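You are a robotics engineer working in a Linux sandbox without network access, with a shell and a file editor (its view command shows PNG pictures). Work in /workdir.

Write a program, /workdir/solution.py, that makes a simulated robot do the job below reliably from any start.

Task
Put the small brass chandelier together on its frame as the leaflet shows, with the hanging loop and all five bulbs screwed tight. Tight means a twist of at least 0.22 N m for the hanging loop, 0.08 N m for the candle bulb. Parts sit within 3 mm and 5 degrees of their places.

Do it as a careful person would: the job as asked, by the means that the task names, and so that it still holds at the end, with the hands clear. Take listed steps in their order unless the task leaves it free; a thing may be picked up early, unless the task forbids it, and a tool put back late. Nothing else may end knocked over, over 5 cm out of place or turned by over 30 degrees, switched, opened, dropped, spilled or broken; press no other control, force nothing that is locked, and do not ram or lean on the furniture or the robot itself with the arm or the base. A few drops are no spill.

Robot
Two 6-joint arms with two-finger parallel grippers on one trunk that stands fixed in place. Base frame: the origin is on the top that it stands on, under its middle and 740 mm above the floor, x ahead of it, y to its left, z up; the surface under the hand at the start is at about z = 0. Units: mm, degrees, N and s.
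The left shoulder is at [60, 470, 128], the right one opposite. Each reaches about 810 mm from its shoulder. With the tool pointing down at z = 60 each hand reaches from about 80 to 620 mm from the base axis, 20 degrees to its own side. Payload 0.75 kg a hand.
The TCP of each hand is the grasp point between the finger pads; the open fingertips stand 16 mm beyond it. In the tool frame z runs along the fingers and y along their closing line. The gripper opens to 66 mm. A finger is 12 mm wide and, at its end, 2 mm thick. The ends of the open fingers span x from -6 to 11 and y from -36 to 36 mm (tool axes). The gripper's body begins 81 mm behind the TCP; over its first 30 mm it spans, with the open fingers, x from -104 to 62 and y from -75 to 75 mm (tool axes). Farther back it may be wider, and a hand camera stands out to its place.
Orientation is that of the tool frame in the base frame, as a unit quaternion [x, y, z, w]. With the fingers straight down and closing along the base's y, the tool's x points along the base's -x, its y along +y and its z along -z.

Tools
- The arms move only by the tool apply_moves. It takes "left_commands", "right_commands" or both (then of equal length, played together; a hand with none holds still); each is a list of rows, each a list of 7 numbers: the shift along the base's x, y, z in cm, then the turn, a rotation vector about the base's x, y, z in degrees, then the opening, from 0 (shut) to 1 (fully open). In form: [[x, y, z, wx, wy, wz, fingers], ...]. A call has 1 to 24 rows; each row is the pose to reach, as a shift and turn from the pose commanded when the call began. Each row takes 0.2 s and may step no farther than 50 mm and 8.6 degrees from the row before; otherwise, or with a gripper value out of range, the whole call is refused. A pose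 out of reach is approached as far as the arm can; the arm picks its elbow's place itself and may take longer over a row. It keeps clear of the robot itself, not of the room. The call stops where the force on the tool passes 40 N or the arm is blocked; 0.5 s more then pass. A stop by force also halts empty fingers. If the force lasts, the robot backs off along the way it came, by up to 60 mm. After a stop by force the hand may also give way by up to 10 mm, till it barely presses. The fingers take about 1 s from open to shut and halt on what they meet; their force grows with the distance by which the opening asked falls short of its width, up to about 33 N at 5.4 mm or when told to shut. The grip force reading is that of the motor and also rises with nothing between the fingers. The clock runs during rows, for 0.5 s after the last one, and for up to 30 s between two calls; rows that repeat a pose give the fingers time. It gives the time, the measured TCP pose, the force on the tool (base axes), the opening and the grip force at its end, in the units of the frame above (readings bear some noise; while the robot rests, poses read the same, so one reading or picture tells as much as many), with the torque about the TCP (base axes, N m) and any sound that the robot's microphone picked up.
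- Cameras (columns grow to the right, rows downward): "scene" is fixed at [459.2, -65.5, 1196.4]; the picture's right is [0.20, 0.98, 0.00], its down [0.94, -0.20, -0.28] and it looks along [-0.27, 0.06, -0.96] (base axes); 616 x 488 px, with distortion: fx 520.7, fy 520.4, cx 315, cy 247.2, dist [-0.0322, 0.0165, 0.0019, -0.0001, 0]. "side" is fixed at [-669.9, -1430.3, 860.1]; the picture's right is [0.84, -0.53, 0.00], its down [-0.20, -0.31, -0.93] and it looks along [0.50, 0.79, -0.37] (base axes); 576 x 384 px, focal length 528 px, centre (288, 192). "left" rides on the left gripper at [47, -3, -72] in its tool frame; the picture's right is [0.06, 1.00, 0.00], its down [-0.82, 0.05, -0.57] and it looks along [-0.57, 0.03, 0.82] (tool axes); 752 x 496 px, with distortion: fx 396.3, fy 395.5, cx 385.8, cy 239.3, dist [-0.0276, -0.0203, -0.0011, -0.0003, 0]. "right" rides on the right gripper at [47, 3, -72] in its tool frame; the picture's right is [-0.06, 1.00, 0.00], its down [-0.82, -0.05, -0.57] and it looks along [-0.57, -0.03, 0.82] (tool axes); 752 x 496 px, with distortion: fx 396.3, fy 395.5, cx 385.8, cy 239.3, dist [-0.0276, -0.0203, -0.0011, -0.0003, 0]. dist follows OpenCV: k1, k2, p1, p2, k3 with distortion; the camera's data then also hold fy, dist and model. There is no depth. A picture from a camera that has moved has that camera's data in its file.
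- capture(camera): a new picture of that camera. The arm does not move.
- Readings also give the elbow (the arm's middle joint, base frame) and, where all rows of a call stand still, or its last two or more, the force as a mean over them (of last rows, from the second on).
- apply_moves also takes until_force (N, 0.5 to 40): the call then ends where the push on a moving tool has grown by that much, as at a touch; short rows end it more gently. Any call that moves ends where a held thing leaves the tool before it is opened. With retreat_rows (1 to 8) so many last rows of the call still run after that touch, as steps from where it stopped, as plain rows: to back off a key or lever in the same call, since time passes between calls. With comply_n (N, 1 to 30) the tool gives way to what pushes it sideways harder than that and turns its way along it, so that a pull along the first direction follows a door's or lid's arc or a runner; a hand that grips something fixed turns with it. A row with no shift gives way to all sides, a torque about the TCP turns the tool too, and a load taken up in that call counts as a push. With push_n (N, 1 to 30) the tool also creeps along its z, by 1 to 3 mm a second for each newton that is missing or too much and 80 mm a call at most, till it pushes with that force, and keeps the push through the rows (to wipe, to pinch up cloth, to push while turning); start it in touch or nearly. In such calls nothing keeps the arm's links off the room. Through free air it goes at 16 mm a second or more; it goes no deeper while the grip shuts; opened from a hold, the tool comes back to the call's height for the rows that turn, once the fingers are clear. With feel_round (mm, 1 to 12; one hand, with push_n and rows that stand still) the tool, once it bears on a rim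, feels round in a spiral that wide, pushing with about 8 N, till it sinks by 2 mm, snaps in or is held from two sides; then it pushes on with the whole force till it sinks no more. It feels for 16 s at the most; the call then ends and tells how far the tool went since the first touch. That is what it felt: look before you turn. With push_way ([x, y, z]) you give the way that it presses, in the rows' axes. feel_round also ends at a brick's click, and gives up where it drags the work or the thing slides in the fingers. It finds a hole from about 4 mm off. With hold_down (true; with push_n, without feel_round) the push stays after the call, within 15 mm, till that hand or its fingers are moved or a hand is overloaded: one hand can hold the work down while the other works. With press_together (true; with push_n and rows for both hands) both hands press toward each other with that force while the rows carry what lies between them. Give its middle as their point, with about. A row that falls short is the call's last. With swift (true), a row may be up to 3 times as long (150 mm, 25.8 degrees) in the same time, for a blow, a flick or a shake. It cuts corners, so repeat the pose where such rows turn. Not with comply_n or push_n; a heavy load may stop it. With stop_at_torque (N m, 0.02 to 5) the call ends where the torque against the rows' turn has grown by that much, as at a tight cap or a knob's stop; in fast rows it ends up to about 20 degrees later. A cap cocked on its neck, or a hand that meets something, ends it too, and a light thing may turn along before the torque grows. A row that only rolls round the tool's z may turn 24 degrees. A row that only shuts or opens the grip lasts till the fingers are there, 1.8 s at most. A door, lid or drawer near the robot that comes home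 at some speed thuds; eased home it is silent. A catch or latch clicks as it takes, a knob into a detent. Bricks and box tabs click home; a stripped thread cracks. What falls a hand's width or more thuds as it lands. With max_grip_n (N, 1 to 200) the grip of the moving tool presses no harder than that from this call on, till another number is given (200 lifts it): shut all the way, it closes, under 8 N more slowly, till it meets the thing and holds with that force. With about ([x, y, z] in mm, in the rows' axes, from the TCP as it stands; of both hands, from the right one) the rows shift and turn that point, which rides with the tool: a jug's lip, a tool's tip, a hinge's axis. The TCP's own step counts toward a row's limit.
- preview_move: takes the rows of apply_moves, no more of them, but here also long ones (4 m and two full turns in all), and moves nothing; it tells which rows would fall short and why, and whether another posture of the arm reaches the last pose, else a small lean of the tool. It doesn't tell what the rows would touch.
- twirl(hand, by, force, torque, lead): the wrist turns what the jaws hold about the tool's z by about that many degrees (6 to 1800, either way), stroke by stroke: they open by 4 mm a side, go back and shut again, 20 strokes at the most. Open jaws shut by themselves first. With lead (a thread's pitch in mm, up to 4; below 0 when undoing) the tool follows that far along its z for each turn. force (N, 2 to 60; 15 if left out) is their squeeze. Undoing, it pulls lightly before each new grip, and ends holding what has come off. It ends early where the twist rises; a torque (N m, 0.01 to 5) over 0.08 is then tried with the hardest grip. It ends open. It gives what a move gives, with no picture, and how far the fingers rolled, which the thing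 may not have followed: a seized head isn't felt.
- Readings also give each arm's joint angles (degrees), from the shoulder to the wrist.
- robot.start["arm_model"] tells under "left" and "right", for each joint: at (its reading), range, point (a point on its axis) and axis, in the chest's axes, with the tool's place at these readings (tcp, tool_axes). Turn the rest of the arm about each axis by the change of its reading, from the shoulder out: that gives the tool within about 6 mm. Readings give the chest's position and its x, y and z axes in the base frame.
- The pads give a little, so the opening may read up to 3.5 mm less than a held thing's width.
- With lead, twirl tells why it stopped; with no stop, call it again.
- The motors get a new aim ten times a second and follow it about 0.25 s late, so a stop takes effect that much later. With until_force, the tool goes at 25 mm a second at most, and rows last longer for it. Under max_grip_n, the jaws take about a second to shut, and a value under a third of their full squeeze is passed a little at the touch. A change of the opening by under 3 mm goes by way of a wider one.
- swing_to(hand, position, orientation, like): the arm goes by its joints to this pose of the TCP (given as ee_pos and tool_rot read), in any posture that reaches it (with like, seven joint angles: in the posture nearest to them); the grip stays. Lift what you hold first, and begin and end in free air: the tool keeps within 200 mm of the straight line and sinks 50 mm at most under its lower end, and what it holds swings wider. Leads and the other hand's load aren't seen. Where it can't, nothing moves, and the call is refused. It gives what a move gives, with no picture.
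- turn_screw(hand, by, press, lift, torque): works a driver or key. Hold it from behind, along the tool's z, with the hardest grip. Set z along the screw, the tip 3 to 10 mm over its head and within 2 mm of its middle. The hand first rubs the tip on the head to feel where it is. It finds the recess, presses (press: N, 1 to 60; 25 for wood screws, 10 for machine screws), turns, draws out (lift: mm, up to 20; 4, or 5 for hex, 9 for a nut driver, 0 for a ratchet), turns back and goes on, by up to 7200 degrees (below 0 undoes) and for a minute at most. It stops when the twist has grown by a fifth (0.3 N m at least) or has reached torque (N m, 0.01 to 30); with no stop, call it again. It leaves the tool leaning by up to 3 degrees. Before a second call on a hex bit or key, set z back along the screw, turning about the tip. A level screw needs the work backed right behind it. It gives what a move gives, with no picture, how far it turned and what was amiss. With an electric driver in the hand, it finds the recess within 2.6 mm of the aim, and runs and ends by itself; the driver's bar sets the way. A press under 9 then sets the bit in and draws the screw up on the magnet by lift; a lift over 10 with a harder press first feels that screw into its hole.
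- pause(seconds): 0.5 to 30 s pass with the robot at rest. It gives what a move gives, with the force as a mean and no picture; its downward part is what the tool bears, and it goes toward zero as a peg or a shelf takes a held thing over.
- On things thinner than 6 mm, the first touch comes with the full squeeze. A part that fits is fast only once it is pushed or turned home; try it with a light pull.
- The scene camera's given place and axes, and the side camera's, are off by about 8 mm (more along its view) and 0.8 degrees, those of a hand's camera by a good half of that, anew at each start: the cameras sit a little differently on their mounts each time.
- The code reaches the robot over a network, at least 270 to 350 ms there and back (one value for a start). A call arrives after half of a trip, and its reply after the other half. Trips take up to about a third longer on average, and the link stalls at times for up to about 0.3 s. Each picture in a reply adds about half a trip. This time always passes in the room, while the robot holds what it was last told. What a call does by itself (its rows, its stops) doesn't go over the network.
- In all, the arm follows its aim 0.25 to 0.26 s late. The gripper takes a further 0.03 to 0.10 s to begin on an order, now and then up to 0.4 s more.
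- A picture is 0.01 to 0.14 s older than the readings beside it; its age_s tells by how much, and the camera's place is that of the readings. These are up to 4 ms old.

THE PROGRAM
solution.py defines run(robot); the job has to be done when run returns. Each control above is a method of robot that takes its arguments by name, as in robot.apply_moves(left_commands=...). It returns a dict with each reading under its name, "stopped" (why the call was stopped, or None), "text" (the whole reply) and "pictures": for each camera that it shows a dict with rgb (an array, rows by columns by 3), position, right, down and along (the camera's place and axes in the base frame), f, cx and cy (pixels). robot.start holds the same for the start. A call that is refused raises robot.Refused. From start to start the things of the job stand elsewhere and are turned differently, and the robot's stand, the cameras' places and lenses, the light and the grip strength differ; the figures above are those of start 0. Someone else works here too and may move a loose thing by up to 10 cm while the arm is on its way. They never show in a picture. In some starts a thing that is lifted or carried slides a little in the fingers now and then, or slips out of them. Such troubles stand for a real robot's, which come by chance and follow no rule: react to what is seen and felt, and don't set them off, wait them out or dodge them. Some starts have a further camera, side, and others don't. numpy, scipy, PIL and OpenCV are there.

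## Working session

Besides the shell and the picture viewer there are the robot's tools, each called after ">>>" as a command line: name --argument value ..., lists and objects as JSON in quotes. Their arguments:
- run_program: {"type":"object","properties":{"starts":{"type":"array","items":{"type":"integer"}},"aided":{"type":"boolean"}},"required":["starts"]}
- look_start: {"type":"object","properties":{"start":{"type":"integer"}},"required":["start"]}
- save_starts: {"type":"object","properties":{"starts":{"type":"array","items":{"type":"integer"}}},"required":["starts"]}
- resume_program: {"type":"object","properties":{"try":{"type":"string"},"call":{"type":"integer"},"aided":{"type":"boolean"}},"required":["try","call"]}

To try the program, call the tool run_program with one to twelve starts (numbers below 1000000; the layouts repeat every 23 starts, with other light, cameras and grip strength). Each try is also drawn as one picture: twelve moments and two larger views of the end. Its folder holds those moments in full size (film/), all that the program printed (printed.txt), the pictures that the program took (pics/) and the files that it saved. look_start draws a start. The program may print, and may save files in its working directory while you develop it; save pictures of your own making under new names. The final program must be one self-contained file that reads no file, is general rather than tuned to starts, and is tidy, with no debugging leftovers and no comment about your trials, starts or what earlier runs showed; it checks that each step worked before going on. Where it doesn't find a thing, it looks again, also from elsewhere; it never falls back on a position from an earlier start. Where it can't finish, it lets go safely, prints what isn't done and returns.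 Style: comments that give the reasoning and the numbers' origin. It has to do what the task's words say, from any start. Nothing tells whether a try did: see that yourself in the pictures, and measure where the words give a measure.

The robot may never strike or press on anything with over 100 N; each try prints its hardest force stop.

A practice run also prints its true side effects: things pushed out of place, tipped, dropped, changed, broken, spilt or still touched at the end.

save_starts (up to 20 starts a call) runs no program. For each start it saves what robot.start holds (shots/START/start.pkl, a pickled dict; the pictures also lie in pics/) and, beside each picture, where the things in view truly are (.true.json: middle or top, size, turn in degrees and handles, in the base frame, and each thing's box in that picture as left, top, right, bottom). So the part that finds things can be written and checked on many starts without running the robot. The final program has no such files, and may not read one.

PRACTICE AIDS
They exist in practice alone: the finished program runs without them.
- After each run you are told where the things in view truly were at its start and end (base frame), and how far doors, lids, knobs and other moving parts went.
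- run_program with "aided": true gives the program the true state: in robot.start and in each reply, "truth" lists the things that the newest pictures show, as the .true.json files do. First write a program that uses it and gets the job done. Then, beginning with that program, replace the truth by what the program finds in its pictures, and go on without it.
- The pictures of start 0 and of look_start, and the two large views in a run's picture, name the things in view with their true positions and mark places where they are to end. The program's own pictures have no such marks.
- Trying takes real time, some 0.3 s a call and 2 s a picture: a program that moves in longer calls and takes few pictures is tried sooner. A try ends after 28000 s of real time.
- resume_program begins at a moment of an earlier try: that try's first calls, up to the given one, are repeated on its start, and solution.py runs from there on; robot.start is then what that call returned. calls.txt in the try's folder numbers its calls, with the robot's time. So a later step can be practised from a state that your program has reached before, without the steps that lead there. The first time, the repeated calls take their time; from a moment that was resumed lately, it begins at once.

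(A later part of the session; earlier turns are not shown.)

```bash
cd /workdir; cat src/85_leaflet* src/90_job*; cat w/mk.py w/xl2.py w/ed.py w/kp.py w/lg.py
```

```text
# ------------------------------------------------- a leaflet that is in the way

BOARD = pose([0, -96, 2]) @ spin(0, -30)  # x along the leaflet's board, z up its slope
# Of the 5 cm and 30 degrees that the leaflet may end out of place, some is kept for it to slip in the fingers.
MOST_SHIFT, MOST_TURN = 36, 25


def leaflet_gap(T, points):
    """How far the points stay outside the leaflet at the pose(s) T, at the least."""
    planes = SHAPES["leaflet"].pieces[0].planes
    return (put(inv(T), points) @ planes[:, :3].T + planes[:, 3]).max(-1).min(-1)


class Mover(Hands):
    def way_out(self, leaflet, home, work):
        """Poses that draw the leaflet out from under the frame along its length, turn it, and
        bring it back near home where it leaves most room for the work. Also the end that leads."""
        others = np.vstack([put(self.frame, FRAME.skin[::10])] + [put(T, shape.skin[::20]) for shape, T in self.blockers(leaflet)])
        steps = grid(span(MOST_SHIFT, 4), span(MOST_SHIFT, 4), [0], [0], [0], span(MOST_TURN, 2.5))
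        goals = home @ poses(steps[np.linalg.norm(steps[:, :2], axis=1) <= MOST_SHIFT])
        goal = max(goals, key=lambda T: min(leaflet_gap(T, work) - 30, leaflet_gap(T, others), 10)
                   - 0.05 * np.linalg.norm(between(home, T)))
        end = -np.sign(put(inv(leaflet.T), self.frame[None, :3, 3])[0, 0])
        for out in range(0, 130, 10):
            first = leaflet.T @ pose([end * out, 0, 0])
            second = goal @ pose([end * max(0, end * (inv(goal) @ first)[0, 3]), 0, 0])
            way = np.array([moved(A, between(A, B) * k) for A, B in ((leaflet.T, first), (first, second), (second, goal))
                            for k in np.linspace(0, 1, 9)[1:]])
            if leaflet_gap(way[7:], others).min() > min(12, leaflet_gap(goal, others) - 1):
                note("leaflet way", out, between(home, goal), leaflet_gap(goal, work), leaflet_gap(goal, others))  #DBG
                return way, end
        raise Trouble("the leaflet is in the way and can't be moved")

    def drag(self, leaflet, way, end):
        """Pinches the leaflet's board deeply at one end and slides it along the way."""
        grips = np.array([BOARD @ pose([end * 185, 0, height]) @ spin(1, -end * (90 + tilt)) @ spin(2, roll)
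                          for height, tilt, roll in grid(np.arange(90, 280, 20), np.arange(0, 70, 10), [0, 180])])
        grips = grips[leaflet_gap(np.eye(4), put(grips, BODY_BALLS[:, :3])) > 32]
        chain = [leaflet.T @ grips @ pose([0, 0, -65]), *(np.array([leaflet.T, *way[3::4]])[:, None] @ grips),
                 way[-1] @ grips @ pose([0, 0, -65])]
        # The lower the grip, the less the leaflet tips.
        scores = np.array([rate(self.room(arm, leaflet), chain, FULL_WIDTH) - grips[:, 2, 3] / 30 for arm in self.arms])
        if scores.max() < -50:
            raise Trouble("neither hand finds a grip on the leaflet")
        arm, grip = self.arms[scores.max(1).argmax()], grips[scores.max(0).argmax()]
        note("leaflet grip", arm.hand, grip[:3, 3], grip[:3, 2], grip[:3, 0], scores.max())  #DBG
        self.travel(arm, arm.joints_for(leaflet.T @ grip @ pose([0, 0, -65])))
        arm.follow(arm.straight(leaflet.T @ grip), speed=15)
        arm.settle(leaflet.T @ grip, 2)
        arm.shut(200)
        note(" shut", arm.width, between(leaflet.T @ grip, arm.tool))  #DBG
        if 0.5 < arm.width < 8:
            arm.follow(arm.joints_for(way @ grip), speed=10, touching=True, until_force=15)
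            note(" dragged", arm.width, between(way[-1] @ grip, arm.tool), arm.force, arm.moment * 100)  #DBG
            arm.relax()
            leaflet.T = arm.tool @ inv(grip)
        arm.grip(FULL_WIDTH)
        arm.follow(arm.straight(arm.tool @ pose([0, 0, -65])), speed=15)
        self.park(arm)

    def make_room(self):
        """Moves the leaflet a little if it stands over a socket or too near one for the fingers."""
        leaflet = next(thing for thing in self.things if thing.kind == "leaflet")
        work = put(self.frame @ np.array(SOCKETS), grid([0], [0], np.arange(CUP_TOP, 260, 20))).reshape(-1, 3)
        home = leaflet.T
        for _ in range(4):
            off = between(home, leaflet.T)
            note("leaflet off", off, leaflet_gap(leaflet.T, work))  #DBG
            if leaflet_gap(leaflet.T, work) > 22 and np.linalg.norm(off[:2]) < 44 and abs(off[5]) < 28:
                return
            self.drag(leaflet, *self.way_out(leaflet, home, work))
            self.things.remove(leaflet)
            leaflet = self.find_leaflet()
        raise Trouble("the leaflet stays in the way")


# ----------------------------------------------------------------- the job

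class Job(Mover):
    def places(self):
        """The leaflet's steps in their order. Of like parts, the one for the farthest socket goes
        first, so that the hand need not reach over those that are in."""
        def on_stem(name, kind, seat, rest):
            return Place(name, kind, self.frame @ pose([0, 0, seat]), STEM_TOP, rest)

        crown = HUB_TOP + SHAPES["column"].skin[:, 2].max()
        loop = crown + SHAPES["crown"].skin[:, 2].max()
        # The loop's thread takes hold 1 mm down the stem. A bulb sinks 6 mm and is then turned 7.5 mm deeper.
        places = [on_stem("column", "column", HUB_TOP, HUB_TOP), on_stem("crown", "crown", crown, crown),
                  on_stem("hanging loop", "loop", loop, STEM_TOP - 1)]
        for kind, seat, rest in (("sleeve", CUP_TOP, CUP_TOP), ("bulb", SOCKET_TOP - 13.5, SOCKET_TOP - 6)):
            side = np.mean([thing.T[1, 3] for thing in self.things if thing.kind == kind])
            shoulder = SHOULDER["left" if side > 0 else "right"]
            sockets = sorted(self.frame @ np.array(SOCKETS), key=lambda T: -np.linalg.norm(T[:3, 3] - shoulder))
            places += [Place(f"{kind} {k + 1}", kind, T @ pose([0, 0, seat]), SOCKET_TOP, rest) for k, T in enumerate(sockets)]
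        return places

    def inspect(self, place, thing):
        """Looks at the place from several sides, and tells whether the part is on it, at whatever height."""
        self.park_both()
        points = put(place.seat, thing.shape.skin[::40])
        arm = min(self.arms, key=lambda arm: np.linalg.norm(SHOULDER[arm.hand] - points[0]))
        pictures, others = self.look_over(arm, points, 4), [(FRAME, self.frame), *self.blockers(thing)]
        fits = []
        for turn in spin(2, HALF_TURN if thing.kind == "loop" else [0]):
            tries = np.array([place.at(z) @ turn for z in np.arange(place.seat[2, 3], place.mouth + 1, 0.5)])
            score = sum(match(picture, thing.shape, tries[0], tries, 1.5, others)[0] for picture in pictures)
            T = tries[np.argmax(score)]
            fits.append(Fit(pictures, thing.shape, T, T, [1, 1, 2, 3, 3, 8], (5, 4, 3, 3), others))
        fit = max(fits, key=lambda fit: fit.share)
        note(" inspect", between(place.seat, fit.T), len(pictures), fit.seen, fit.share)  #DBG
        if fit.share > 0.6:
            thing.T = fit.T
        return fit.share > 0.6

    def is_home(self, place, thing):
        """Within the task's 3 mm and 5 degrees, less what the measure may be off."""
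        return abs(thing.T[2, 3] - place.seat[2, 3]) < 2 and angle_between(thing.T[:3, 2], UP) < 4

    def try_step(self, place):
        arm = None
        if place.thing is None:
            way = self.choose_grip(place)
            if way is None:
                self.shift_part(place)
                raise Trouble(f"the {place.kind} had to be set down elsewhere first")
            arm = way[0]
            self.pick(place, GRIPS[place.kind], *way)
            self.put_on(arm, place)
        if place.kind in THREADS:
            arm = self.screw(place)
        thing = place.thing
        if not (arm and self.spot(arm, thing) and self.is_home(place, thing)):
            if not self.inspect(place, thing):
                raise Lost(thing)
            if not self.is_home(place, thing):
                if place.kind not in THREADS:
                    thing.place = place.thing = None  # to be taken off and put on anew
                raise Trouble(f"the {thing.kind} does not sit right")
        note("DONE", place.name, between(place.seat, thing.T))  #DBG
        thing.T = place.seat @ spin(2, between(place.seat, thing.T)[5])
        place.done = True

    def find_again(self, place, thing):
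        """A part that has left the fingers over its place may have dropped onto it."""
        thing.place = place.thing = None
        if np.linalg.norm((thing.T - place.seat)[:2, 3]) < 25 and self.inspect(place, thing):
            if place.kind not in THREADS and self.is_home(place, thing):
                thing.place, place.thing = place, thing
        else:
            self.things.remove(thing)
            self.survey(thing.T[:3, 3])

    def free_hands(self):
        for arm in self.arms:
            if arm.held:
                self.put_back(arm)

    def do_step(self, place):
        lost = None
        for _ in range(8):
            try:
                self.free_hands()
                if lost:
                    thing, lost = lost, None
                    self.find_again(place, thing)
                return self.try_step(place)
            except Trouble as trouble:
                print(f"{place.name}: {trouble}")
                lost = trouble.thing if isinstance(trouble, Lost) else lost
        raise Trouble(f"the {place.name} could not be fitted")


def run(robot):
    job, places = Job(robot), []
    try:
        job.begin()
        places = job.places()
        job.make_room()
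        for place in places:
            job.do_step(place)
        print("The chandelier is put together.")
    except Trouble as trouble:
        print(f"Stopped: {trouble}. Not done:", ", ".join(place.name for place in places if not place.done) or "all")
    try:
        job.free_hands()
        job.park_both()
    except Trouble as trouble:
        print(f"The hands could not be taken away: {trouble}")
# mk.py [experiment.py|-] [state.pkl]  : debug build ; mk.py final : tidy build
import sys,glob,json,pickle,numpy as np
src=''.join(open(f).read() for f in sorted(glob.glob('/workdir/src/[0-9]*.py')))
if sys.argv[1:]==['final']:
    out=''.join(l for l in src.splitlines(True) if '#DBG' not in l)
else:
    S=json.loads(json.dumps(pickle.load(open(sys.argv[2],'rb')),default=lambda a:a.tolist())) if len(sys.argv)>2 else None
    out=src+'\n'+open('/workdir/w/xl2.py').read()+f'STATE={S!r}\n'+(open(sys.argv[1]).read() if sys.argv[1:] and sys.argv[1]!='-' else '')
    if S: print('resume at',S['n'])
open('/workdir/solution.py','w').write(out); compile(out,'solution.py','exec')
import pickle,time as _time
np.set_printoptions(precision=1,suppress=True,linewidth=220)
np.set_printoptions(legacy='1.25')
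NAMES={'brass column':'column','brass crown':'crown','candle sleeve':'sleeve','candle bulb':'bulb','hanging loop':'loop','leaflet':'leaflet','bulb holder':'holder'}
LOG=[]; KEPT=[]; SPY=[None]
def _f(x):
    if isinstance(x,(float,np.floating)): return str(round(float(x),2))
    if isinstance(x,tuple): return '('+' '.join(map(_f,x))+')'
    return str(x)
def note(*a,picture=None,T=None,thing=None):
    s=SPY[0]; txt=' '.join(map(_f,a)); tag=''
    if picture is not None:
        KEPT.append(dict(tag=txt,hand=picture.arm.hand,n=s.n,shot=picture.shot,T=picture.T,given=picture.given,tool=picture.T@inv(picture.arm.lens(picture.arm.error)),width=picture.arm.width,fit=T,kind=thing.kind if thing else 'frame')); tag=f'[k{len(KEPT)-1}]'
    if thing is not None and s.truth:
        c=put(T,thing.shape.middle[None])[0]; L=[t for t in s.truth if NAMES.get(t['name'])==thing.kind]
        if L: t=min(L,key=lambda t:np.linalg.norm(t['centre']-c)); tag+=f" est-truth {c-t['centre']} tilt {t['tilt']}"
    print(s.n,txt,tag)
_develop=Arm.develop
def _dev(self,shot):
    p=_develop(self,shot); p.shot=SPY[0].shots; return p
Arm.develop=_dev
_run=globals().get('run')
def run(robot):
    t0=_time.process_time()
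    try: (globals().get('xrun') or _run)(Spy(robot))
    finally: pickle.dump(LOG,open('log.pkl','wb')); pickle.dump(KEPT,open('kept.pkl','wb')); print('cpu',round(_time.process_time()-t0),'calls',SPY[0].n)
class Spy:
    def __init__(s,robot): s.r=robot; s.start=robot.start; s.Refused=robot.Refused; s.n=0; s.shots=0; s.truth=robot.start.get('truth'); SPY[0]=s
    def __getattr__(s,name):
        def f(**kw):
            s.n+=1; r=getattr(s.r,name)(**kw); s.shots+=name=='capture'
            LOG.append(dict(n=s.n,name=name,kw=kw,r={k:v for k,v in r.items() if k!='pictures'}))
            if name=='capture': s.truth=r.get('truth')
            if r.get('stopped'): print('  STOP',s.n,r['stopped'][:200])
            for l in r['text'].split('\n'):
                if not l.startswith(('time','left_','right_','chest','left joints','right joints','stops so far','stopped')) and name!='capture': print('  TEXT',s.n,l[:200])
            return r
        return f
def resume(sp,cls,fx=300):
    P={h:sp.r.capture(camera=h)['pictures'][h] for h in HANDS}; sp.start=dict(sp.r.pause(seconds=.5),pictures=P)
    s=cls(sp); s.frame=s.first_frame=np.array(STATE.get('frame',pose([fx,10,0]))); s.frame_fixed=True; s.floor=0; sp.n=STATE['n']+3
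    for k,T,H in STATE['things']: t=Thing(k,np.array(T)); t.in_hand=None if H is None else np.array(H); s.things.append(t)
    for i,a in enumerate(s.arms):
        a.error=np.array(STATE['err'][i]); a.view=a.develop(P[a.hand])
        if 'aim' in STATE:
            a.aim=np.array(STATE['aim'][i]); a.opening=STATE['opening'][i]; a.held=None if STATE['held'][i] is None else s.things[STATE['held'][i]]
    s.margin=lambda a:20
    s.sight_frame=lambda p:True
    return s
def dump(s,name):
    pickle.dump(dict(frame=s.frame.tolist(),err=[a.error.tolist() for a in s.arms],things=[(t.kind,t.T.tolist(),None if t.in_hand is None else t.in_hand.tolist()) for t in s.things],n=s.robot.n,
      aim=[a.aim.tolist() for a in s.arms],opening=[a.opening for a in s.arms],held=[s.things.index(a.held) if a.held else None for a in s.arms]),open(name+'.pkl','wb')); print('MARK',name,s.robot.n)
def truth_of(s,arm,kind,near):
    arm.picture(); L=[t for t in s.robot.truth or [] if NAMES.get(t['name'])==kind]
    if L: t=min(L,key=lambda t:np.linalg.norm(t['centre']-near)); print('   truth',{k:v for k,v in t.items() if k not in('box','name','size')})
def park(s,a):
    sg=1 if a.hand=='left' else -1
    s.travel(a,a.joints_for(pose([200,sg*330,330])@hand_pose(-sg*45,25)))
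def sub(p,*pairs):
    p='/workdir/src/'+p; s=open(p).read()
    for a,b in pairs:
        assert a in s,(p,a); s=s.replace(a,b,1)
    open(p,'w').write(s)
def cut(p,a,b,new):
    p='/workdir/src/'+p; s=open(p).read(); i=s.index(a); j=s.index(b,i) if b else len(s); open(p,'w').write(s[:i]+new+s[j:])
# kp.py run k k k ... : draws kept pictures with their fits
from dev import *
def kept(run):
    K=pickle.load(open(f'/workdir/runs/{run}/kept.pkl','rb'))
    fs=[f for f in sorted(glob.glob(f'/workdir/runs/{run}/pics/*.json')) if 'true' not in f]; J=[json.load(open(f)) for f in fs]
    def get(k):
        d=K[k]; i=np.argmin([np.linalg.norm(j['position']-d['given'][:3,3])+100*np.linalg.norm(j['along']-d['given'][:3,2]) for j in J])
        sh=shot(fs[i][:-5]); p=Picture(sh); p.rgb=sh['rgb']; p.T=d['T']; p.file=fs[i]
        for side in (-1,1): p.blank(put(d['tool'],(FINGER+[0,d['width']/2,0])*[1,side,1]),4)
        return p,d
    return K,get
if __name__=='__main__':
    K,get=kept(sys.argv[1]); ims=[]
    for k in sys.argv[2:]:
        p,d=get(int(k)); im=draw(p,p.rgb,[(SHAPES.get(d['kind'],FRAME),d['fit'])]); cv2.putText(im,k+d['tag'][:60],(5,15),0,.5,(255,255,255)); ims.append(im)
    if len(ims)%2: ims.append(ims[0]*0)
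    cv2.imwrite('/tmp/a.png',np.vstack([np.hstack(ims[i:i+2]) for i in range(0,len(ims),2)]))
import sys,pickle,numpy as np
np.set_printoptions(precision=1,suppress=True,linewidth=250)
run,a,b=sys.argv[1],int(sys.argv[2]),int(sys.argv[3]); name=sys.argv[4] if len(sys.argv)>4 else None
for e in pickle.load(open(f'/workdir/runs/{run}/log.pkl','rb')):
    if a<=e['n']<=b:
        r=e['r']; kw=e['kw']; h='right' if 'right_commands' in kw or kw.get('camera')=='right' else 'left' if 'left_commands' in kw or 'camera' in kw else h
        rows=kw.get(h+'_commands'); s=f"{e['n']} {e['name'][:5]} {h[0]} "
        if rows: s+=f"{len(rows)}r {np.array(rows[-1][:6])*[10,10,10,1,1,1]} o{rows[-1][6]:.2f} "+str({k:v for k,v in kw.items() if 'comm' not in k} or '')
        if 'time' in r: s+=f" t{r['time']} p{np.array(r[h+'_ee_pos'])} w{r[h+'_grip_width']} g{r[h+'_grasp_force']} F{np.array(r[h+'_wrist_force'])} "+' '.join(l for l in r['text'].split('\n') if l.startswith(('heard','stopped')))[:90]
        if name and r.get('truth'): s+=str([(t['centre'],t['tilt']) for t in r['truth'] if name in t['name']])
        print(s)
```

```bash
cd /workdir; ls runs | tail -12; grep -v "try \|shut\|swept" runs/030_start15/printed.txt | sed -n 1,75p | cut -c1-220
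```

```text
028_start15
028_start7
029_start1
029_start15
029_start2
029_start7
030_start12
030_start13
030_start15
030_start2
030_start7
030_start9
3 overview [307.2   4.4  -0. ] [-0.  -0.   0.2] 391 0.85 
28 frame [298.7   7.2   0. ] [1, 1, 1, 1, 1, 1, 1, 1, 1, 1] 
28 leaflet 0.36 [ 452.8 -239.8] -77.63 950 0.79 
58 found crown [363.  284.   11.5] up 1.0 score 0.64 226 0.92 
58 found bulb [ 165.  -234.8   51.8] up 1.0 score 0.43 106 0.92 
58 found column [253.1 200.3  40.5] up 1.0 score 0.57 372 0.91 
58 found bulb [ 136.3 -175.5   51.8] up 1.0 score 0.45 163 0.88 
58 found sleeve [ 39.1 345.6  28.7] up 1.0 score 0.36 137 0.85 
58 found sleeve [ 77.1 207.4  28.6] up 1.0 score 0.44 149 0.85 
58 found sleeve [294.1 303.3  28.6] up 1.0 score 0.51 242 0.85 
58 found loop [250.2 417.2  26.2] up 1.0 score 0.41 217 0.84 
58 found sleeve [247.1 358.9  28.6] up 1.0 score 0.47 255 0.84 
58 found sleeve [305.3 130.4  28.5] up 1.0 score 0.5 413 0.8 
58 found bulb [ 120.  -293.1   51.9] up 1.0 score 0.27 62 0.79 
58 found bulb [  62.7 -174.4   51.9] up 1.0 score 0.39 155 0.77 
58 found bulb [  91.5 -233.9   51.9] up 1.0 score 0.38 124 0.76 
58 holder [ 121.  -219.5   -0.2] 397 0.95 
58 leaflet off [0. 0. 0. 0. 0. 0.] -37.63 
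58 leaflet way 100 [ 22.1  -7.4  -0.   -0.   -0.  -25. ] 41.94 11.07 
58 leaflet grip right [185.  -51.   79.9] [-0.9 -0.2 -0.3] [ 0.3 -0.5 -0.8] 12.33 
65  dragged 2.8 [-0.8 -0.1  1.4 -0.1 -0.2  0.3] [ 2.5 -2.8 -2.6] [29.  0. 12.] 
83 leaflet 0.29 [ 468.8 -246.5] -101.51 720 0.86 
83 leaflet off [ 16.   -6.7   0.1   0.1   0.  -23.9] 33.88 
83 GRIP column left [253.1 200.3  -0.4] up 1.0 pitch 45.0 depth 6.0 score 41.13 
86  spot [-1.9 -1.7  3.1  0.2 -0.   0. ] 174 0.2 [k0] est-truth [  26.2 -104.5    2.6] tilt 0
column: the column is not where it was
100 found column [225.9 300.5  40.4] up 1.0 score 0.6 456 0.92 
100 GRIP column left [225.9 300.4  -0.5] up 1.0 pitch 45.0 depth 6.0 score 42.06 
103  spot [-0.2 -0.1 -0.2  0.  -0.1  0. ] 157 0.98 [k1] est-truth [ 0.6 -2.7 -0.9] tilt 0
105  spot [-0.5 -0.3  0.  -0.1  0.3 -0. ] 309 0.9 [k2] est-truth [ 0.3 -2.9 -0.8] tilt 0
110  held [-1.7  2.  -0.8  0.2 -0.3 -1.5] 246 0.91 [k3] est-truth [ 0.3 -3.  -1. ] tilt 2
113  held [ 0.1 -0.  -0.1 -0.   0.2 -0. ] 247 0.91 [k4] est-truth [-2.  -4.  -0.7] tilt 0
113  local [-0.1  0.1 -0.1  0.  -0.  -0. ] 264 0.9 [k5]
119    over [-0.  -0.4  5. ] tilt [-0.1  0.3] F [ 1.2 -3.1 -0.7] w 43.3 
120    down [-0.6  0.7 -9.5] tilt [ 0.1 -0.1] F [ 0.9 -2.1  0.1] w 43.3 
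121    home [  -0.9    0.3 -112.7] tilt [-0.3  0.3] F [ 0.4 -2.8  1.3] w 43.2 
125  spot [-0.6 -0.1 -1.1 -0.4 -0.1 -0. ] 131 0.9 [k6] est-truth [-2.  -4.3 -0.9] tilt 0
125 DONE column [ -0.6  -0.1  -1.1  -0.3  -0.3 -75. ] 
125 GRIP crown left [363.  284.   -0.1] up 1.0 pitch 35.0 depth 6.0 score 35.47 
129  spot [ 0.3 -0.3 -0.  -0.4  0.2  0. ] 89 0.98 [k7] est-truth [ 1.3 -3.2 -0.5] tilt 0
131  spot [ 0.1  0.3  0.1  0.3 -0.1 -0. ] 242 0.87 [k8] est-truth [ 1.4 -3.  -0.5] tilt 0
135  held [-0.9  0.7 -1.6 -0.6  0.3  4. ] 175 0.81 [k9] est-truth [ 0.7 -2.9 -0.3] tilt 4
138  held [ 0.1  0.1 -0.2 -0.1 -0.3  0.8] 175 0.86 [k10] est-truth [-1.3 -3.3 -0.4] tilt 1
138  local [ 0.1  0.  -0.   0.   0.1  0. ] 264 0.79 [k11]
144    over [-0.1 -0.4  2.5] tilt [ 0.2 -0.1] F [ 3.  -3.4  1.2] w 48.8 
145    down [-0.8 -1.3 -7. ] tilt [0.2 0.1] F [ 1.5 -3.7  0.6] w 48.8 
146    home [ -1.   -2.  -32.9] tilt [0.1 0.9] F [ 2.6 -1.6  6.9] w 49.0 
150  spot [ 0.5  1.1  0.5 -0.4 -0.  -0. ] 104 0.87 [k12] est-truth [-0.8 -2.3  0.1] tilt 0
150 DONE crown [  0.5   1.1   0.5  -0.3  -0.3 -67.5] 
150 GRIP hanging loop left [250.2 417.2  -0.1] up 1.0 pitch 20.0 depth 1.0 score 37.95 
154  spot [ 0.3 -0.4 -0.2  0.1  0.2  0.2] 125 0.91 [k13] est-truth [ 1.5 -3.3 -0.9] tilt 0
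156  spot [-0.1 -0.4  0.1 -0.4  0.3  0.1] 264 0.73 [k14] est-truth [ 1.5 -3.5 -0.8] tilt 0
161  held [-0.3 -0.9 -0.9  0.2 -3.1 -0. ] 122 0.93 [k15] est-truth [ 2.  -4.9 -0.5] tilt 0
164  held [ -1.4   0.2   4.4  -0.1 -19.5   0.7] 79 0.92 [k16] est-truth [ 1.3 -4.9 -0.9] tilt 8
164  local [-0.2 -0.  -0.  -0.  -0.1  0.1] 304 0.89 [k17]
170    over [-2.4  6.4  1.9] tilt [-0.2  0.1] F [-0.5 -0.5 -1.8] w 5.8 
  TEXT 171 left hand out of reach, approached as far as the arm can: row 1 (row 1: the arm is stretched; short by 5.0 mm and 0.0 degrees)
172    down [-2.4  6.2  2.7] tilt [-0.2  0.2] F [ 0.1 -0.3 -1.8] w 5.8 
  TEXT 173 the left tool went since the first touch: [5.3, 8.5, -6.2]
173    felt [  2.3  14.6 -14.7] tilt [-0.7  1.2] F [-0.8  0.1  7.2] w 5.9 
175    turned [  9.3   4.  -11.5] tilt [-1.2 -0.1] F [ 2.5 -1.1 10.6] w 5.8 
176    pulled [  4.2   3.9 -11.4] tilt [-0.9 -0.4] F [ 3.2 -4.1  4.5] w 5.8 
  TEXT 178 heard: thud
179  stroke 165.0 left 15.0 45 
182  spot [-0.2 -3.3  1.1 -0.  -0.3  0.5] 101 0.24 [k18] est-truth [-137.7 -278.7  220.4] tilt 102
184  spot [ 6.2  3.   3.6 -0.1  0.6  1.3] 251 0.27 [k19] est-truth [-130.9 -272.4  222.8] tilt 102
hanging loop: the loop does not get tight
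359  stroke 165.0 left 15.0 45 
362  spot [-0.3 -0.1 -0.2  0.  -0.1 -1. ] 93 0.23 [k20] est-truth [-137.8 -275.5  202. ] tilt 102
364  spot [ 6.2  6.4 -2.5  0.1 -0.3  0.2] 181 0.25 [k21] est-truth [-131.3 -269.1  199.6] tilt 102
hanging loop: the loop does not get tight
543  stroke 165.0 left 15.0 45 
546  spot [ 6.5  1.   0.  -0.   0.1 -2. ] 41 0.2 [k22] est-truth [-130.8 -274.4  185.1] tilt 102
548  spot [ 0.1  0.9 -0.1 -0.  -0.   0.1] 108 0.3 [k23] est-truth [-137.3 -274.6  185. ] tilt 102
hanging loop: the loop does not get tight
```

```bash
cd /workdir; grep -v " try \|  shut\|swept" runs/030_start12/printed.txt | sed -n 14,80p | cut -c1-220; echo; grep -v " try \|  shut\|swept" runs/030_start13/printed.txt | sed -n 14,50p | cut -c1-220
```

```text
59 found sleeve [132.3 306.9  28.6] up 1.0 score 0.52 279 0.82 
59 found sleeve [284.7 225.4  28.6] up 1.0 score 0.56 360 0.82 
59 found bulb [ 412.2 -350.3   51.9] up 1.0 score 0.44 158 0.82 
59 holder [ 365.8 -344.8   -0.4] 726 0.88 
59 leaflet off [0. 0. 0. 0. 0. 0.] 71.37 
59 GRIP column left [355.1 243.   -0.4] up 1.0 pitch 45.0 depth 6.0 score 42.87 
62  spot [-0.7 -0.1 -0.3  0.1  0.1  0. ] 171 0.96 [k0] est-truth [-0.5  0.7 -0.8] tilt 0
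64  spot [ 0.5  0.2 -0.1  0.1 -0.2 -0. ] 322 0.89 [k1] est-truth [-0.2  0.9 -0.8] tilt 0
71  held [-3.   0.  -0.2  0.1  0.5 -0.7] 274 0.87 [k2] est-truth [-0.1  0.6 -0.5] tilt 1
74  held [ 0.1  0.  -0.  -0.  -0.5  0.1] 278 0.85 [k3] est-truth [-0.2  1.2 -0.9] tilt 0
74  local [-0.3  0.1  0.  -0.   0.1  0.1] 136 0.8 [k4]
80    over [0.9 0.1 4.3] tilt [-0.2  0. ] F [ 3.9 -3.7  0.4] w 45.2 
81    down [-0.7  0.3 -7.8] tilt [-0.1  0. ] F [ 3.4 -3.  -1. ] w 43.3 
82    home [  -0.6   -1.  -113.3] tilt [-0.4  0.8] F [ 1.8 -1.7  0.6] w 42.6 
86  spot [-0.2 -0.5 -0.9 -0.4  0.  -0. ] 144 0.95 [k5] est-truth [-0.1  0.9 -0.7] tilt 0
86 DONE column [ -0.2  -0.5  -0.9  -0.4  -0.  -15. ] 
86 GRIP crown left [470.3 294.1  -0.1] up 1.0 pitch 35.0 depth 6.0 score 35.47 
89  spot [-0.6 -0.2  0.3  0.5 -0.4 -0. ] 85 1.0 [k6] est-truth [-0.4  0.8 -0.1] tilt 0
91  spot [-0.3 -0.1 -0.  -0.2  0.2  0. ] 243 0.88 [k7] est-truth [-0.6  0.7 -0.2] tilt 0
96  held [-0.1 -0.7 -0.7 -0.1  0.2  0.3] 181 0.87 [k8] est-truth [-0.6  0.8 -0.3] tilt 1
99  held [ 0.2  0.  -0.2 -0.   0.2  0.1] 180 0.85 [k9] est-truth [-0.1  1.4 -0.5] tilt 0
99  local [-0.1 -0.   0.  -0.   0.   0.1] 246 0.88 [k10]
105    over [ 0.3 -0.3  3.6] tilt [-0.1  0.2] F [ 2.3 -0.3 -0.4] w 48.7 
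106    down [-0.8 -0.7 -9.3] tilt [-0.1  0.1] F [ 1.7 -2.9  1.7] w 48.7 
107    home [ -0.4  -1.1 -33.4] tilt [0.1 0.9] F [-0.2 -1.1  9.2] w 48.7 
111  spot [ 0.2  1.   0.4 -0.6  0.1  0. ] 107 0.83 [k11] est-truth [0.3 1.1 0. ] tilt 0
111 DONE crown [  0.2   1.    0.4  -0.    0.9 165. ] 
111 GRIP hanging loop left [335.9 340.9  -0. ] up 1.0 pitch 45.0 depth 1.0 score 42.9 
114  spot [-0.1  0.  -0.5 -0.  -0.1  0.4] 126 0.86 [k12] est-truth [-0.2  0.9 -1.2] tilt 0
116  spot [-0.5  0.5  0.6 -0.3 -0.2  0.1] 256 0.78 [k13] est-truth [-0.8  1.6 -0.6] tilt 0
123  held [-1.5  2.2 -0.2 -0.  -1.   0. ] 169 0.82 [k14] est-truth [-0.3  2.2 -1.1] tilt 0
126  held [ 0.1  0.  -0.2 -0.   0.7 -0.3] 169 0.79 [k15] est-truth [-0.6  1.6 -0.2] tilt 2
126  local [ 0.1 -0.4 -0.   0.   0.1 -0. ] 71 0.76 [k16]
hanging loop: the loop is not where it was
  TEXT 132 heard: thud
140  inspect [  0.   -0.2   3.2   1.2   0.  150.8] 4 494 0.22 
202 gone sleeve [189.2 293.9  -0.1] 97 0.31 
202   not sleeve [514.4 -12.4  12.7] up 0.05 score 0.21 360 0.52 
202   not sleeve [ 338.  -263.6   10.6] up -0.0 score 0.22 172 0.52 
232 gone sleeve [183.8 364.4  -0. ] 255 0.16 
232 found sleeve [190.  287.8  28.6] up 1.0 score 0.44 373 0.84 
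232 found loop [191.8 407.3   7.6] up -0.2 score 0.45 278 0.86 
232 found sleeve [195.2 311.8  11.6] up 0.01 score 0.37 226 0.82 
232   not sleeve [ 438.  -390.1   11.1] up 0.0 score 0.26 99 0.63 
232   not sleeve [ 338.2 -263.8   10.6] up -0.01 score 0.24 211 0.51 
232   not sleeve [ 440.9 -364.4   11.6] up 0.0 score 0.22 135 0.46 
232   not sleeve [ 513.4 -134.4   13.5] up 0.03 score 0.24 238 0.46 
hanging loop: neither hand finds a grip on the loop
hanging loop: neither hand finds a grip on the loop
hanging loop: neither hand finds a grip on the loop
hanging loop: neither hand finds a grip on the loop
hanging loop: neither hand finds a grip on the loop
hanging loop: neither hand finds a grip on the loop
hanging loop: neither hand finds a grip on the loop
Stopped: the hanging loop could not be fitted. Not done: hanging loop, sleeve 1, sleeve 2, sleeve 3, sleeve 4, sleeve 5, bulb 1, bulb 2, bulb 3, bulb 4, bulb 5
cpu 1149 calls 232

60 found loop [404.3 435.7  26.2] up 1.0 score 0.43 246 0.84 
60 found sleeve [116.6 282.7  28.7] up 1.0 score 0.54 175 0.84 
60 found sleeve [157.8 200.9  28.6] up 1.0 score 0.53 244 0.83 
60 holder [ 191.5 -257.7   -0.3] 460 0.95 
60 leaflet off [0. 0. 0. 0. 0. 0.] 36.75 
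60 GRIP column left [401.2 138.   -0.3] up 1.0 pitch 45.0 depth 6.0 score 39.61 
63  spot [ 0.1 -0.2 -0.5 -0.1 -0.1 -0. ] 181 0.9 [k0] est-truth [ 2.2 -3.1 -1. ] tilt 0
65  spot [ 0.1  0.4 -0.   0.2  0.1  0. ] 287 0.83 [k1] est-truth [ 2.3 -2.9 -1. ] tilt 0
69  held [ 0.4  0.  -0.3 -0.1  0.1  0.6] 208 0.17 [k2] est-truth [-0.7  2.4 44.2] tilt 1
column: the column does not sit in the fingers as it should
  STOP 71 stopped in row 4 (left hand): the force on the tool passed its limit at 42 N (the readings are from after the stop); the commanded pose is now the measured one
  STOP 74 stopped in row 2 (left hand): the force on the tool passed its limit at 40 N (the readings are from after the stop); the commanded pose is now the measured one
  STOP 76 stopped in row 11 (left hand): the force on the tool passed its limit at 43 N (the readings are from after the stop); the commanded pose is now the measured one
80 GRIP column left [401.3 138.2  -0.8] up 1.0 pitch 35.0 depth 6.0 score 34.2 
83  spot [ 5.3 -3.8 -0.1  0.1  0.2 -0. ] 199 0.87 [k3] est-truth [ 1.7 -2.8 -1.1] tilt 0
85  spot [-0.1 -0.2  0.4 -0.1 -0.1 -0. ] 267 0.87 [k4] est-truth [ 1.5 -2.9 -0.7] tilt 0
89  held [-1.3  0.6 -0.8  0.  -5.  -0.4] 208 0.87 [k5] est-truth [ 1.7 -2.9 -0.7] tilt 3
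93  held [-0.  -0.   0.1  0.  -0.6 -0.1] 211 0.9 [k6] est-truth [ 1.9 -2.6 -0.8] tilt 0
93  local [-0.1 -0.   0.1 -0.1  0.   0. ] 347 0.86 [k7]
99    over [-0.2 -0.5  4.6] tilt [-0.2  0.2] F [-0.1  0.  -0.3] w 42.5 
100    down [ -1.1  -0.9 -10.1] tilt [ 0.  -0.1] F [-0.1 -0.5  0.3] w 42.5 
101    home [  -1.7   -1.4 -115.7] tilt [0.3 0.5] F [-1.3  3.3 11. ] w 42.4 
105  spot [ 0.2 -0.1 -0.9 -0.1 -0.  -0. ] 152 0.89 [k8] est-truth [ 2.2 -2.4 -0.7] tilt 0
105 DONE column [   0.2   -0.1   -0.9   -0.    -0.1 -105. ] 
105 GRIP crown left [359.2 277.9  -0.2] up 1.0 pitch 35.0 depth 6.0 score 35.4 
108  spot [-0.4  0.2 -0.2 -0.6  0.   0. ] 112 0.96 [k9] est-truth [ 1.8 -1.8 -0.7] tilt 0
110  spot [ 0.   0.2 -0.2  0.6 -0.1  0. ] 249 0.87 [k10] est-truth [ 1.8 -1.7 -1. ] tilt 0
115  held [-1.9  0.4 -0.4  0.  -0.3 -0.3] 191 0.84 [k11] est-truth [ 1.6 -2.4 -1.2] tilt 0
118  held [-0.1  0.1  0.1 -0.1 -0.2  0.5] 193 0.91 [k12] est-truth [ 2.4 -1.9 -0.5] tilt 0
118  local [-0.  0.  0.  0.  0.  0.] 479 0.83 [k13]
120    over [-0.1 -0.4  4.1] tilt [-0.1 -0.1] F [ 1.7 -1.4 -1.4] w 52.5 
121    down [-1.8  0.2 -6.5] tilt [-0.1  0.1] F [ 2.4 -3.3  0.2] w 52.5 
122    home [ -2.3  -0.2 -32.9] tilt [0.1 0.8] F [ 1.1 -1.   8.5] w 52.5 
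126  spot [ 1.   1.1  0.6 -0.  -0.1  0. ] 104 0.94 [k14] est-truth [ 2.9 -1.3  0.2] tilt 0
126 DONE crown [  1.    1.1   0.6   0.   -0.1 -90. ] 
126 GRIP hanging loop left [404.3 435.7  -0.2] up 1.0 pitch 45.0 depth 1.0 score 42.39 
129  spot [-0.2 -0.  -1.  -0.1  0.1  1.4] 101 0.92 [k15] est-truth [ 3.1 -2.3 -1.8] tilt 0
```

View /workdir/start0/pics/000_scene.png

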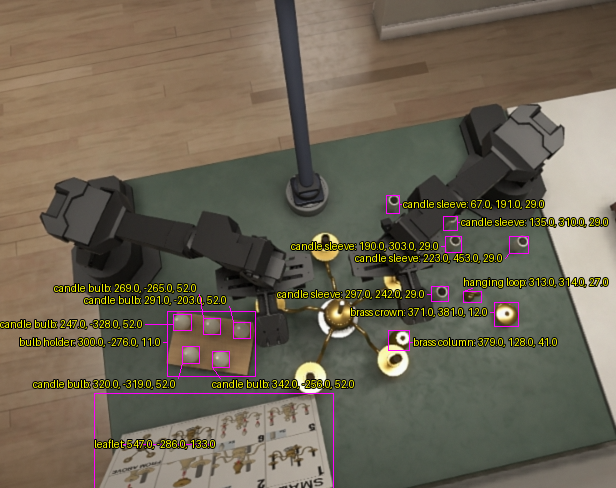

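```bash
cd /workdir; python3 w/lg.py 030_start12 116 133 loop | cut -c1-250; echo; python3 w/lg.py 030_start15 156 179 loop | cut -c1-250; echo; python3 w/lg.py 030_start13 64 80 column | cut -c1-250
```

```text
116 captu l [([336.0, 340.0, 27.0], 0)]
117 apply l 2r [ 2.  -1.   1.5 -0.3 -0.5 -0.8] o0.70  t337.1 p[332.9 339.4  32.9] w45.5 g0.0 F[-2.1  1.1  0.4] [([336.0, 340.0, 27.0], 0)]
118 apply l 2r [ 2.9  1.4  6.3  0.1 -1.  -0.2] o0.70  t338.3 p[332.7 339.6  35.4] w45.5 g0.0 F[-0.1  0.2 -1.8] [([336.0, 340.0, 27.0], 0)]
119 apply l 2r [ 1.9  1.3 -0.4  0.  -0.2  0.6] o0.70  t339.6 p[334.  340.7  35.9] w45.5 g0.2 F[-0.5  0.2 -0.7] [([336.0, 340.0, 27.0], 0)]
120 apply l 1r [0. 0. 0. 0. 0. 0.] o0.00 {'max_grip_n': 200} t341.3 p[335.6 340.9  36.9] w5.6 g33.2 F[-0.8  0.2  0.4] [([338.0, 340.0, 27.0], 0)]
121 pause l  t342.6 p[335.9 341.   37.1] w5.6 g32.9 F[-1.5  0.   0. ] [([338.0, 340.0, 27.0], 0)]
122 apply l 5r [ 0.7 -0.7 53.5 -0.3 -0.5 -0. ] o0.00  t344.5 p[336.1 341.1  87.7] w5.7 g33.1 F[ 0.9  0.7 -2.3] [([338.0, 340.0, 78.0], 0)]
123 captu l [([338.0, 340.0, 79.0], 0)]
124 apply l 12r [   8.9 -334.4  174.8   -0.2    0.7   31.3] o0.00  t349.2 p[346.6   6.9 260.2] w5.7 g33.4 F[-1.4  2.8 -1.6] [([348.0, 9.0, 253.0], 2)]
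125 apply l 3r [  2.    3.5 -16.7   0.6   0.5   0.4] o0.00  t350.7 p[350.4   7.7 250.7] w5.7 g33.2 F[-0.3 -0.1  0.3] [([352.0, 9.0, 243.0], 2)]
126 captu l [([352.0, 9.0, 243.0], 2)]
127 apply l 2r [-1.   2.  -4.7 -0.7 -0.7 -0.6] o0.00  t353.8 p[349.4   8.2 236. ] w5.7 g33.0 F[ 0.9 -4.   2.5] [([351.0, 10.0, 229.0], 3)]
128 apply l 2r [ 0.   0.4  3.1 -0.6 -0.2  0.1] o0.00  t355.0 p[348.3   8.6 235.7] w5.6 g33.2 F[ 1.4 -3.7  1.1] [([350.0, 10.0, 228.0], 0)]
129 apply l 2r [ 1.6 -0.7  6.3 -0.5 -0.3  0.2] o0.00  t356.2 p[348.7   8.5 236. ] w5.6 g33.1 F[ 0.3 -1.7  0.1] [([350.0, 10.0, 228.0], 0)]
130 apply l 2r [ 0.7  0.1  3.3 -0.  -0.2  0. ] o0.00  t357.5 p[350.5  11.  242.5] w2.4 g32.5 F[ 0.   1.1 -1.8] [([353.0, 12.0, 232.0], 2)]
131 apply l 13r [-122.8  391.6   83.    10.5   18.9   25.3] o0.00  t361.1 p[229.6 400.  342.4] w2.4 g33.1 F[ 0.8 -0.5  0.6] [([226.0, 401.0, 329.0], 22)]
132 apply l 1r [0. 0. 0. 0. 0. 0.] o1.00 {'max_grip_n': 200} t362.9 p[228.5 400.4 342.2] w66.2 g0.1 F[ 0.  -1.7  1. ] heard: thud[([190.0, 407.0, 8.0], 102)]
133 apply l 9r [  21.3 -275.1  -83.    -0.2    2.4  -44.7] o1.00  t365.6 p[249.3 132.  251.7] w66.2 g0.1 F[-1.8  2.9 -1.1] [([191.0, 407.0, 8.0], 102)]

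156 captu l [([249.0, 420.0, 27.0], 0)]
157 apply l 2r [ 4.7 -3.1 -0.1 -0.7  0.1 -0.1] o0.70  t464.9 p[252.2 421.4  35.6] w45.8 g0.1 F[-1.5 -0.1  0.7] [([249.0, 420.0, 27.0], 0)]
158 apply l 1r [0. 0. 0. 0. 0. 0.] o0.00 {'max_grip_n': 200} t466.5 p[254.2 418.1  37. ] w5.6 g25.6 F[-2.6 -1.4 10.7] [([252.0, 421.0, 27.0], 0)]
159 pause l  t467.8 p[254.3 418.1  37. ] w5.6 g26.5 F[-2.3 -2.  10.9] [([252.0, 421.0, 27.0], 0)]
160 apply l 5r [ 2.3 -2.9 55.7 -0.6 -1.  -0.1] o0.00  t469.6 p[255.2 418.5  87.2] w5.6 g26.4 F[ 0.3 -1.2 -1.9] [([253.0, 422.0, 77.0], 0)]
161 captu l [([253.0, 422.0, 77.0], 0)]
162 apply l 19r [  37.9 -408.3  175.8    1.2    2.1 -128.3] o0.00  t475.5 p[296.6   9.3 260.4] w5.8 g26.3 F[-2.2  3.9 -3.5] [([301.0, 11.0, 251.0], 7)]
163 apply l 2r [-0.4  1.5 -5.3 -0.7  0.  -0.4] o0.00  t476.8 p[295.7   6.7 247.2] w5.8 g25.9 F[ 1.8 -5.   1.8] [([300.0, 9.0, 238.0], 8)]
164 captu l [([300.0, 9.0, 238.0], 8)]
165 apply l 5r [ -2.9   5.4 -12.8   7.3  18.3   1.3] o0.00  t482.0 p[292.8  12.6 236.4] w5.8 g25.6 F[ 1.7 -2.2 -0.2] [([294.0, 15.0, 228.0], 27)]
166 apply l 2r [ 0.7  1.   2.8 -0.1 -0.2  0.1] o0.00  t483.3 p[293.   15.3 245.8] w5.8 g25.4 F[-0.7  2.1 -0.9] [([294.0, 18.0, 237.0], 27)]
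167 apply l 2r [ 0.2 -1.9 -6.3  0.6  0.2 -0.1] o0.00  t484.5 p[294.8  12.6 233.1] w5.8 g26.1 F[-0.9  1.  -2.1] [([295.0, 15.0, 225.0], 27)]
168 apply l 2r [-1.1  1.1  5.8 -0.3 -0.4 -0.1] o0.00  t485.7 p[294.9  13.3 232.4] w5.8 g25.8 F[ 1.9 -4.4 -0.7] [([296.0, 16.0, 224.0], 28)]
169 apply l 2r [-1.6  0.4  6.9 -0.7 -0.4 -0.2] o0.00  t486.9 p[294.4  13.9 238. ] w5.8 g26.1 F[ 1.2 -3.3  0.7] [([295.0, 17.0, 230.0], 27)]
170 apply l 2r [-1.  -0.4  1.4 -0.1 -0.  -0.1] o0.00  t488.1 p[293.6  14.9 240.8] w5.8 g26.0 F[-0.5 -0.5 -1.8] [([295.0, 18.0, 232.0], 27)]
171 apply l 4r [  2.3  -6.  -10.    0.    0.1  -0.1] o0.00  t489.1 p[293.5  14.9 241.2] w5.8 g26.0 F[ 0.5 -0.2 -2.3] [([294.0, 18.0, 233.0], 27)]
172 pause l  t490.9 p[293.5  14.9 241.6] w5.8 g26.0 F[ 0.1  0.4 -1.2] [([294.0, 18.0, 233.0], 27)]
173 apply l 2r [0. 0. 0. 0. 0. 0.] o0.00 {'push_n': 6, 'feel_round': 4, 'push_way': [0, 0, -1]} t508.6 p[298.2  24.1 224.3] w5.9 g25.9 F[-0.8  2.1  9.8] [([296.0, 28.0, 219.0], 2)]
174 apply l 5r [ -3.8 -15.    5.    1.3   1.    0.4] o0.00  t510.4 p[303.4  18.7 227.6] w6.0 g26.4 F[-5.7 15.7  4.1] [([302.0, 22.0, 221.0], 17)]
175 apply l 9r [  2.5   3.9  -0.3   1.8  -0.7 -60.1] o0.00  t513.0 p[306.9  15.6 227.6] w5.8 g26.2 F[ 2.5 -1.1 10.6] [([308.0, 20.0, 221.0], 15)]
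176 apply l 5r [-2.5  3.5 13.  -1.1 -0.3 -0.1] o0.00  t514.9 p[302.   15.2 227.7] w5.8 g25.5 F[ 3.2 -4.1  4.5] [([303.0, 20.0, 221.0], 15)]
177 apply l 3r [  7.5  -0.7 -14.1   1.1  -0.6   1.1] o0.00  t516.3 p[303.7  15.1 227.7] w5.8 g25.8 F[ 0.4  0.  12.7] [([305.0, 20.0, 221.0], 15)]
178 apply l 1r [0. 0. 0. 0. 0. 0.] o0.70 {'max_grip_n': 200} t517.7 p[304.5  15.  224. ] w45.8 g0.1 F[-1.1  0.6 -0.3] heard: thud[([413.0, 309.0, 37.0], 58)]
179 apply l 6r [-12.7  25.5  51.   -0.5  -1.3   0.3] o0.70  t519.7 p[294.5  36.2 261.8] w45.8 g0.2 F[ 0.9 -1.8  0.4] [([436.0, 282.0, 8.0], 102)]

64 apply l 6r [  8.  -43.3 -50.   -0.7  -0.9  -0.4] o1.00  t235.0 p[394.6 142.6  30.8] w66.2 g0.0 F[-2.1  2.1  1.9] [([399.0, 141.0, 41.0], 0)]
65 captu l [([399.0, 141.0, 41.0], 0)]
66 apply l 1r [0. 0. 0. 0. 0. 0.] o0.00 {'max_grip_n': 200} t237.9 p[395.1 141.2  30.3] w43.4 g32.5 F[-3.   1.3  1.4] [([401.0, 141.0, 41.0], 0)]
67 pause l  t239.2 p[395.2 141.1  30.4] w43.4 g31.8 F[-1.9  1.4  0.1] [([401.0, 140.0, 41.0], 0)]
68 apply l 5r [ 1.8 -1.  58.6 -0.7 -1.4 -0.2] o0.00  t241.6 p[396.  141.7  77.8] w23.2 g32.1 F[ 1.1 -0.3  0.2] [([403.0, 137.0, 41.0], 1)]
69 captu l [([403.0, 137.0, 42.0], 1)]
70 apply l 2r [ 0.1 -0.8  2.7 -0.2  0.7  0.6] o0.00  t244.1 p[395.5 141.5  78.9] w23.1 g32.1 F[-0.4  0.9  0.1] [([401.0, 137.0, 42.0], 1)]
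71 apply l 4r [ -3.5   2.1 -42.    0.8   1.4   0.1] o0.00  t245.8 p[398.1 140.5  75.7] w23.1 g31.8 F[0.1 0.1 2.1] stopped in row 4 (left hand): the force on the tool passed its limit at 42 N (the readings[([404.0, 137.0, 41.0], 0)]
72 pause l  t247.6 p[398.1 140.6  75.7] w23.3 g31.8 F[ 0.6 -0.4  0.2] [([404.0, 137.0, 41.0], 0)]
73 apply l 2r [ -5.    1.  -33.9   2.6   0.7  -1. ] o0.00  t248.9 p[399.1 138.4  73.9] w24.2 g31.9 F[-13.5  13.   29.2] [([404.0, 137.0, 41.0], 0)]
74 apply l 2r [ -3.6   2.4 -25.5   2.7   0.5  -1.3] o0.00  t250.2 p[399.6 134.5  69.1] w25.0 g32.6 F[-0.5  0.8  0.9] stopped in row 2 (left hand): the force on the tool passed its limit at 40 N (the readings[([405.0, 137.0, 41.0], 0)]
75 pause l  t252.0 p[399.6 134.5  69.1] w24.8 g31.9 F[ 0.8 -0.5 -0.2] [([405.0, 137.0, 41.0], 0)]
76 apply l 11r [ -6.4   7.7 -47.6   2.8   2.4  -0.3] o0.00  t254.9 p[400.  133.2  68.8] w24.2 g32.4 F[-0.1  1.   1.5] stopped in row 11 (left hand): the force on the tool passed its limit at 43 N (the reading[([405.0, 137.0, 41.0], 0)]
77 pause l  t256.8 p[400.  133.1  68.9] w24.3 g32.0 F[-0.8 -0.3  0.9] [([405.0, 137.0, 41.0], 0)]
78 apply l 2r [-0.  -0.1  0.1 -0.   0.   0.1] o0.00  t258.1 p[400.  133.1  68.9] w24.3 g32.1 F[0.3 0.1 0.8] [([405.0, 137.0, 41.0], 0)]
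79 apply l 1r [0. 0. 0. 0. 0. 0.] o0.72 {'max_grip_n': 200} t259.4 p[399.9 133.5  68.5] w47.4 g0.1 F[ 0.  -0.1  0. ] [([405.0, 137.0, 41.0], 0)]
80 apply l 6r [-8.6 43.8 51.1  0.5  0.   0.1] o0.72  t261.4 p[392.8 175.3 116.3] w47.4 g0.0 F[ 2.6 -1.7 -1. ] [([405.0, 137.0, 41.0], 0)]
```

```bash
cd /workdir; export OMP_NUM_THREADS=1; cd w; python3 kp.py 030_start15 14 15 16 17; cp /tmp/a.png /tmp/b.png; python3 kp.py 030_start12 13 14 15 16
```

```text
(no output)
```

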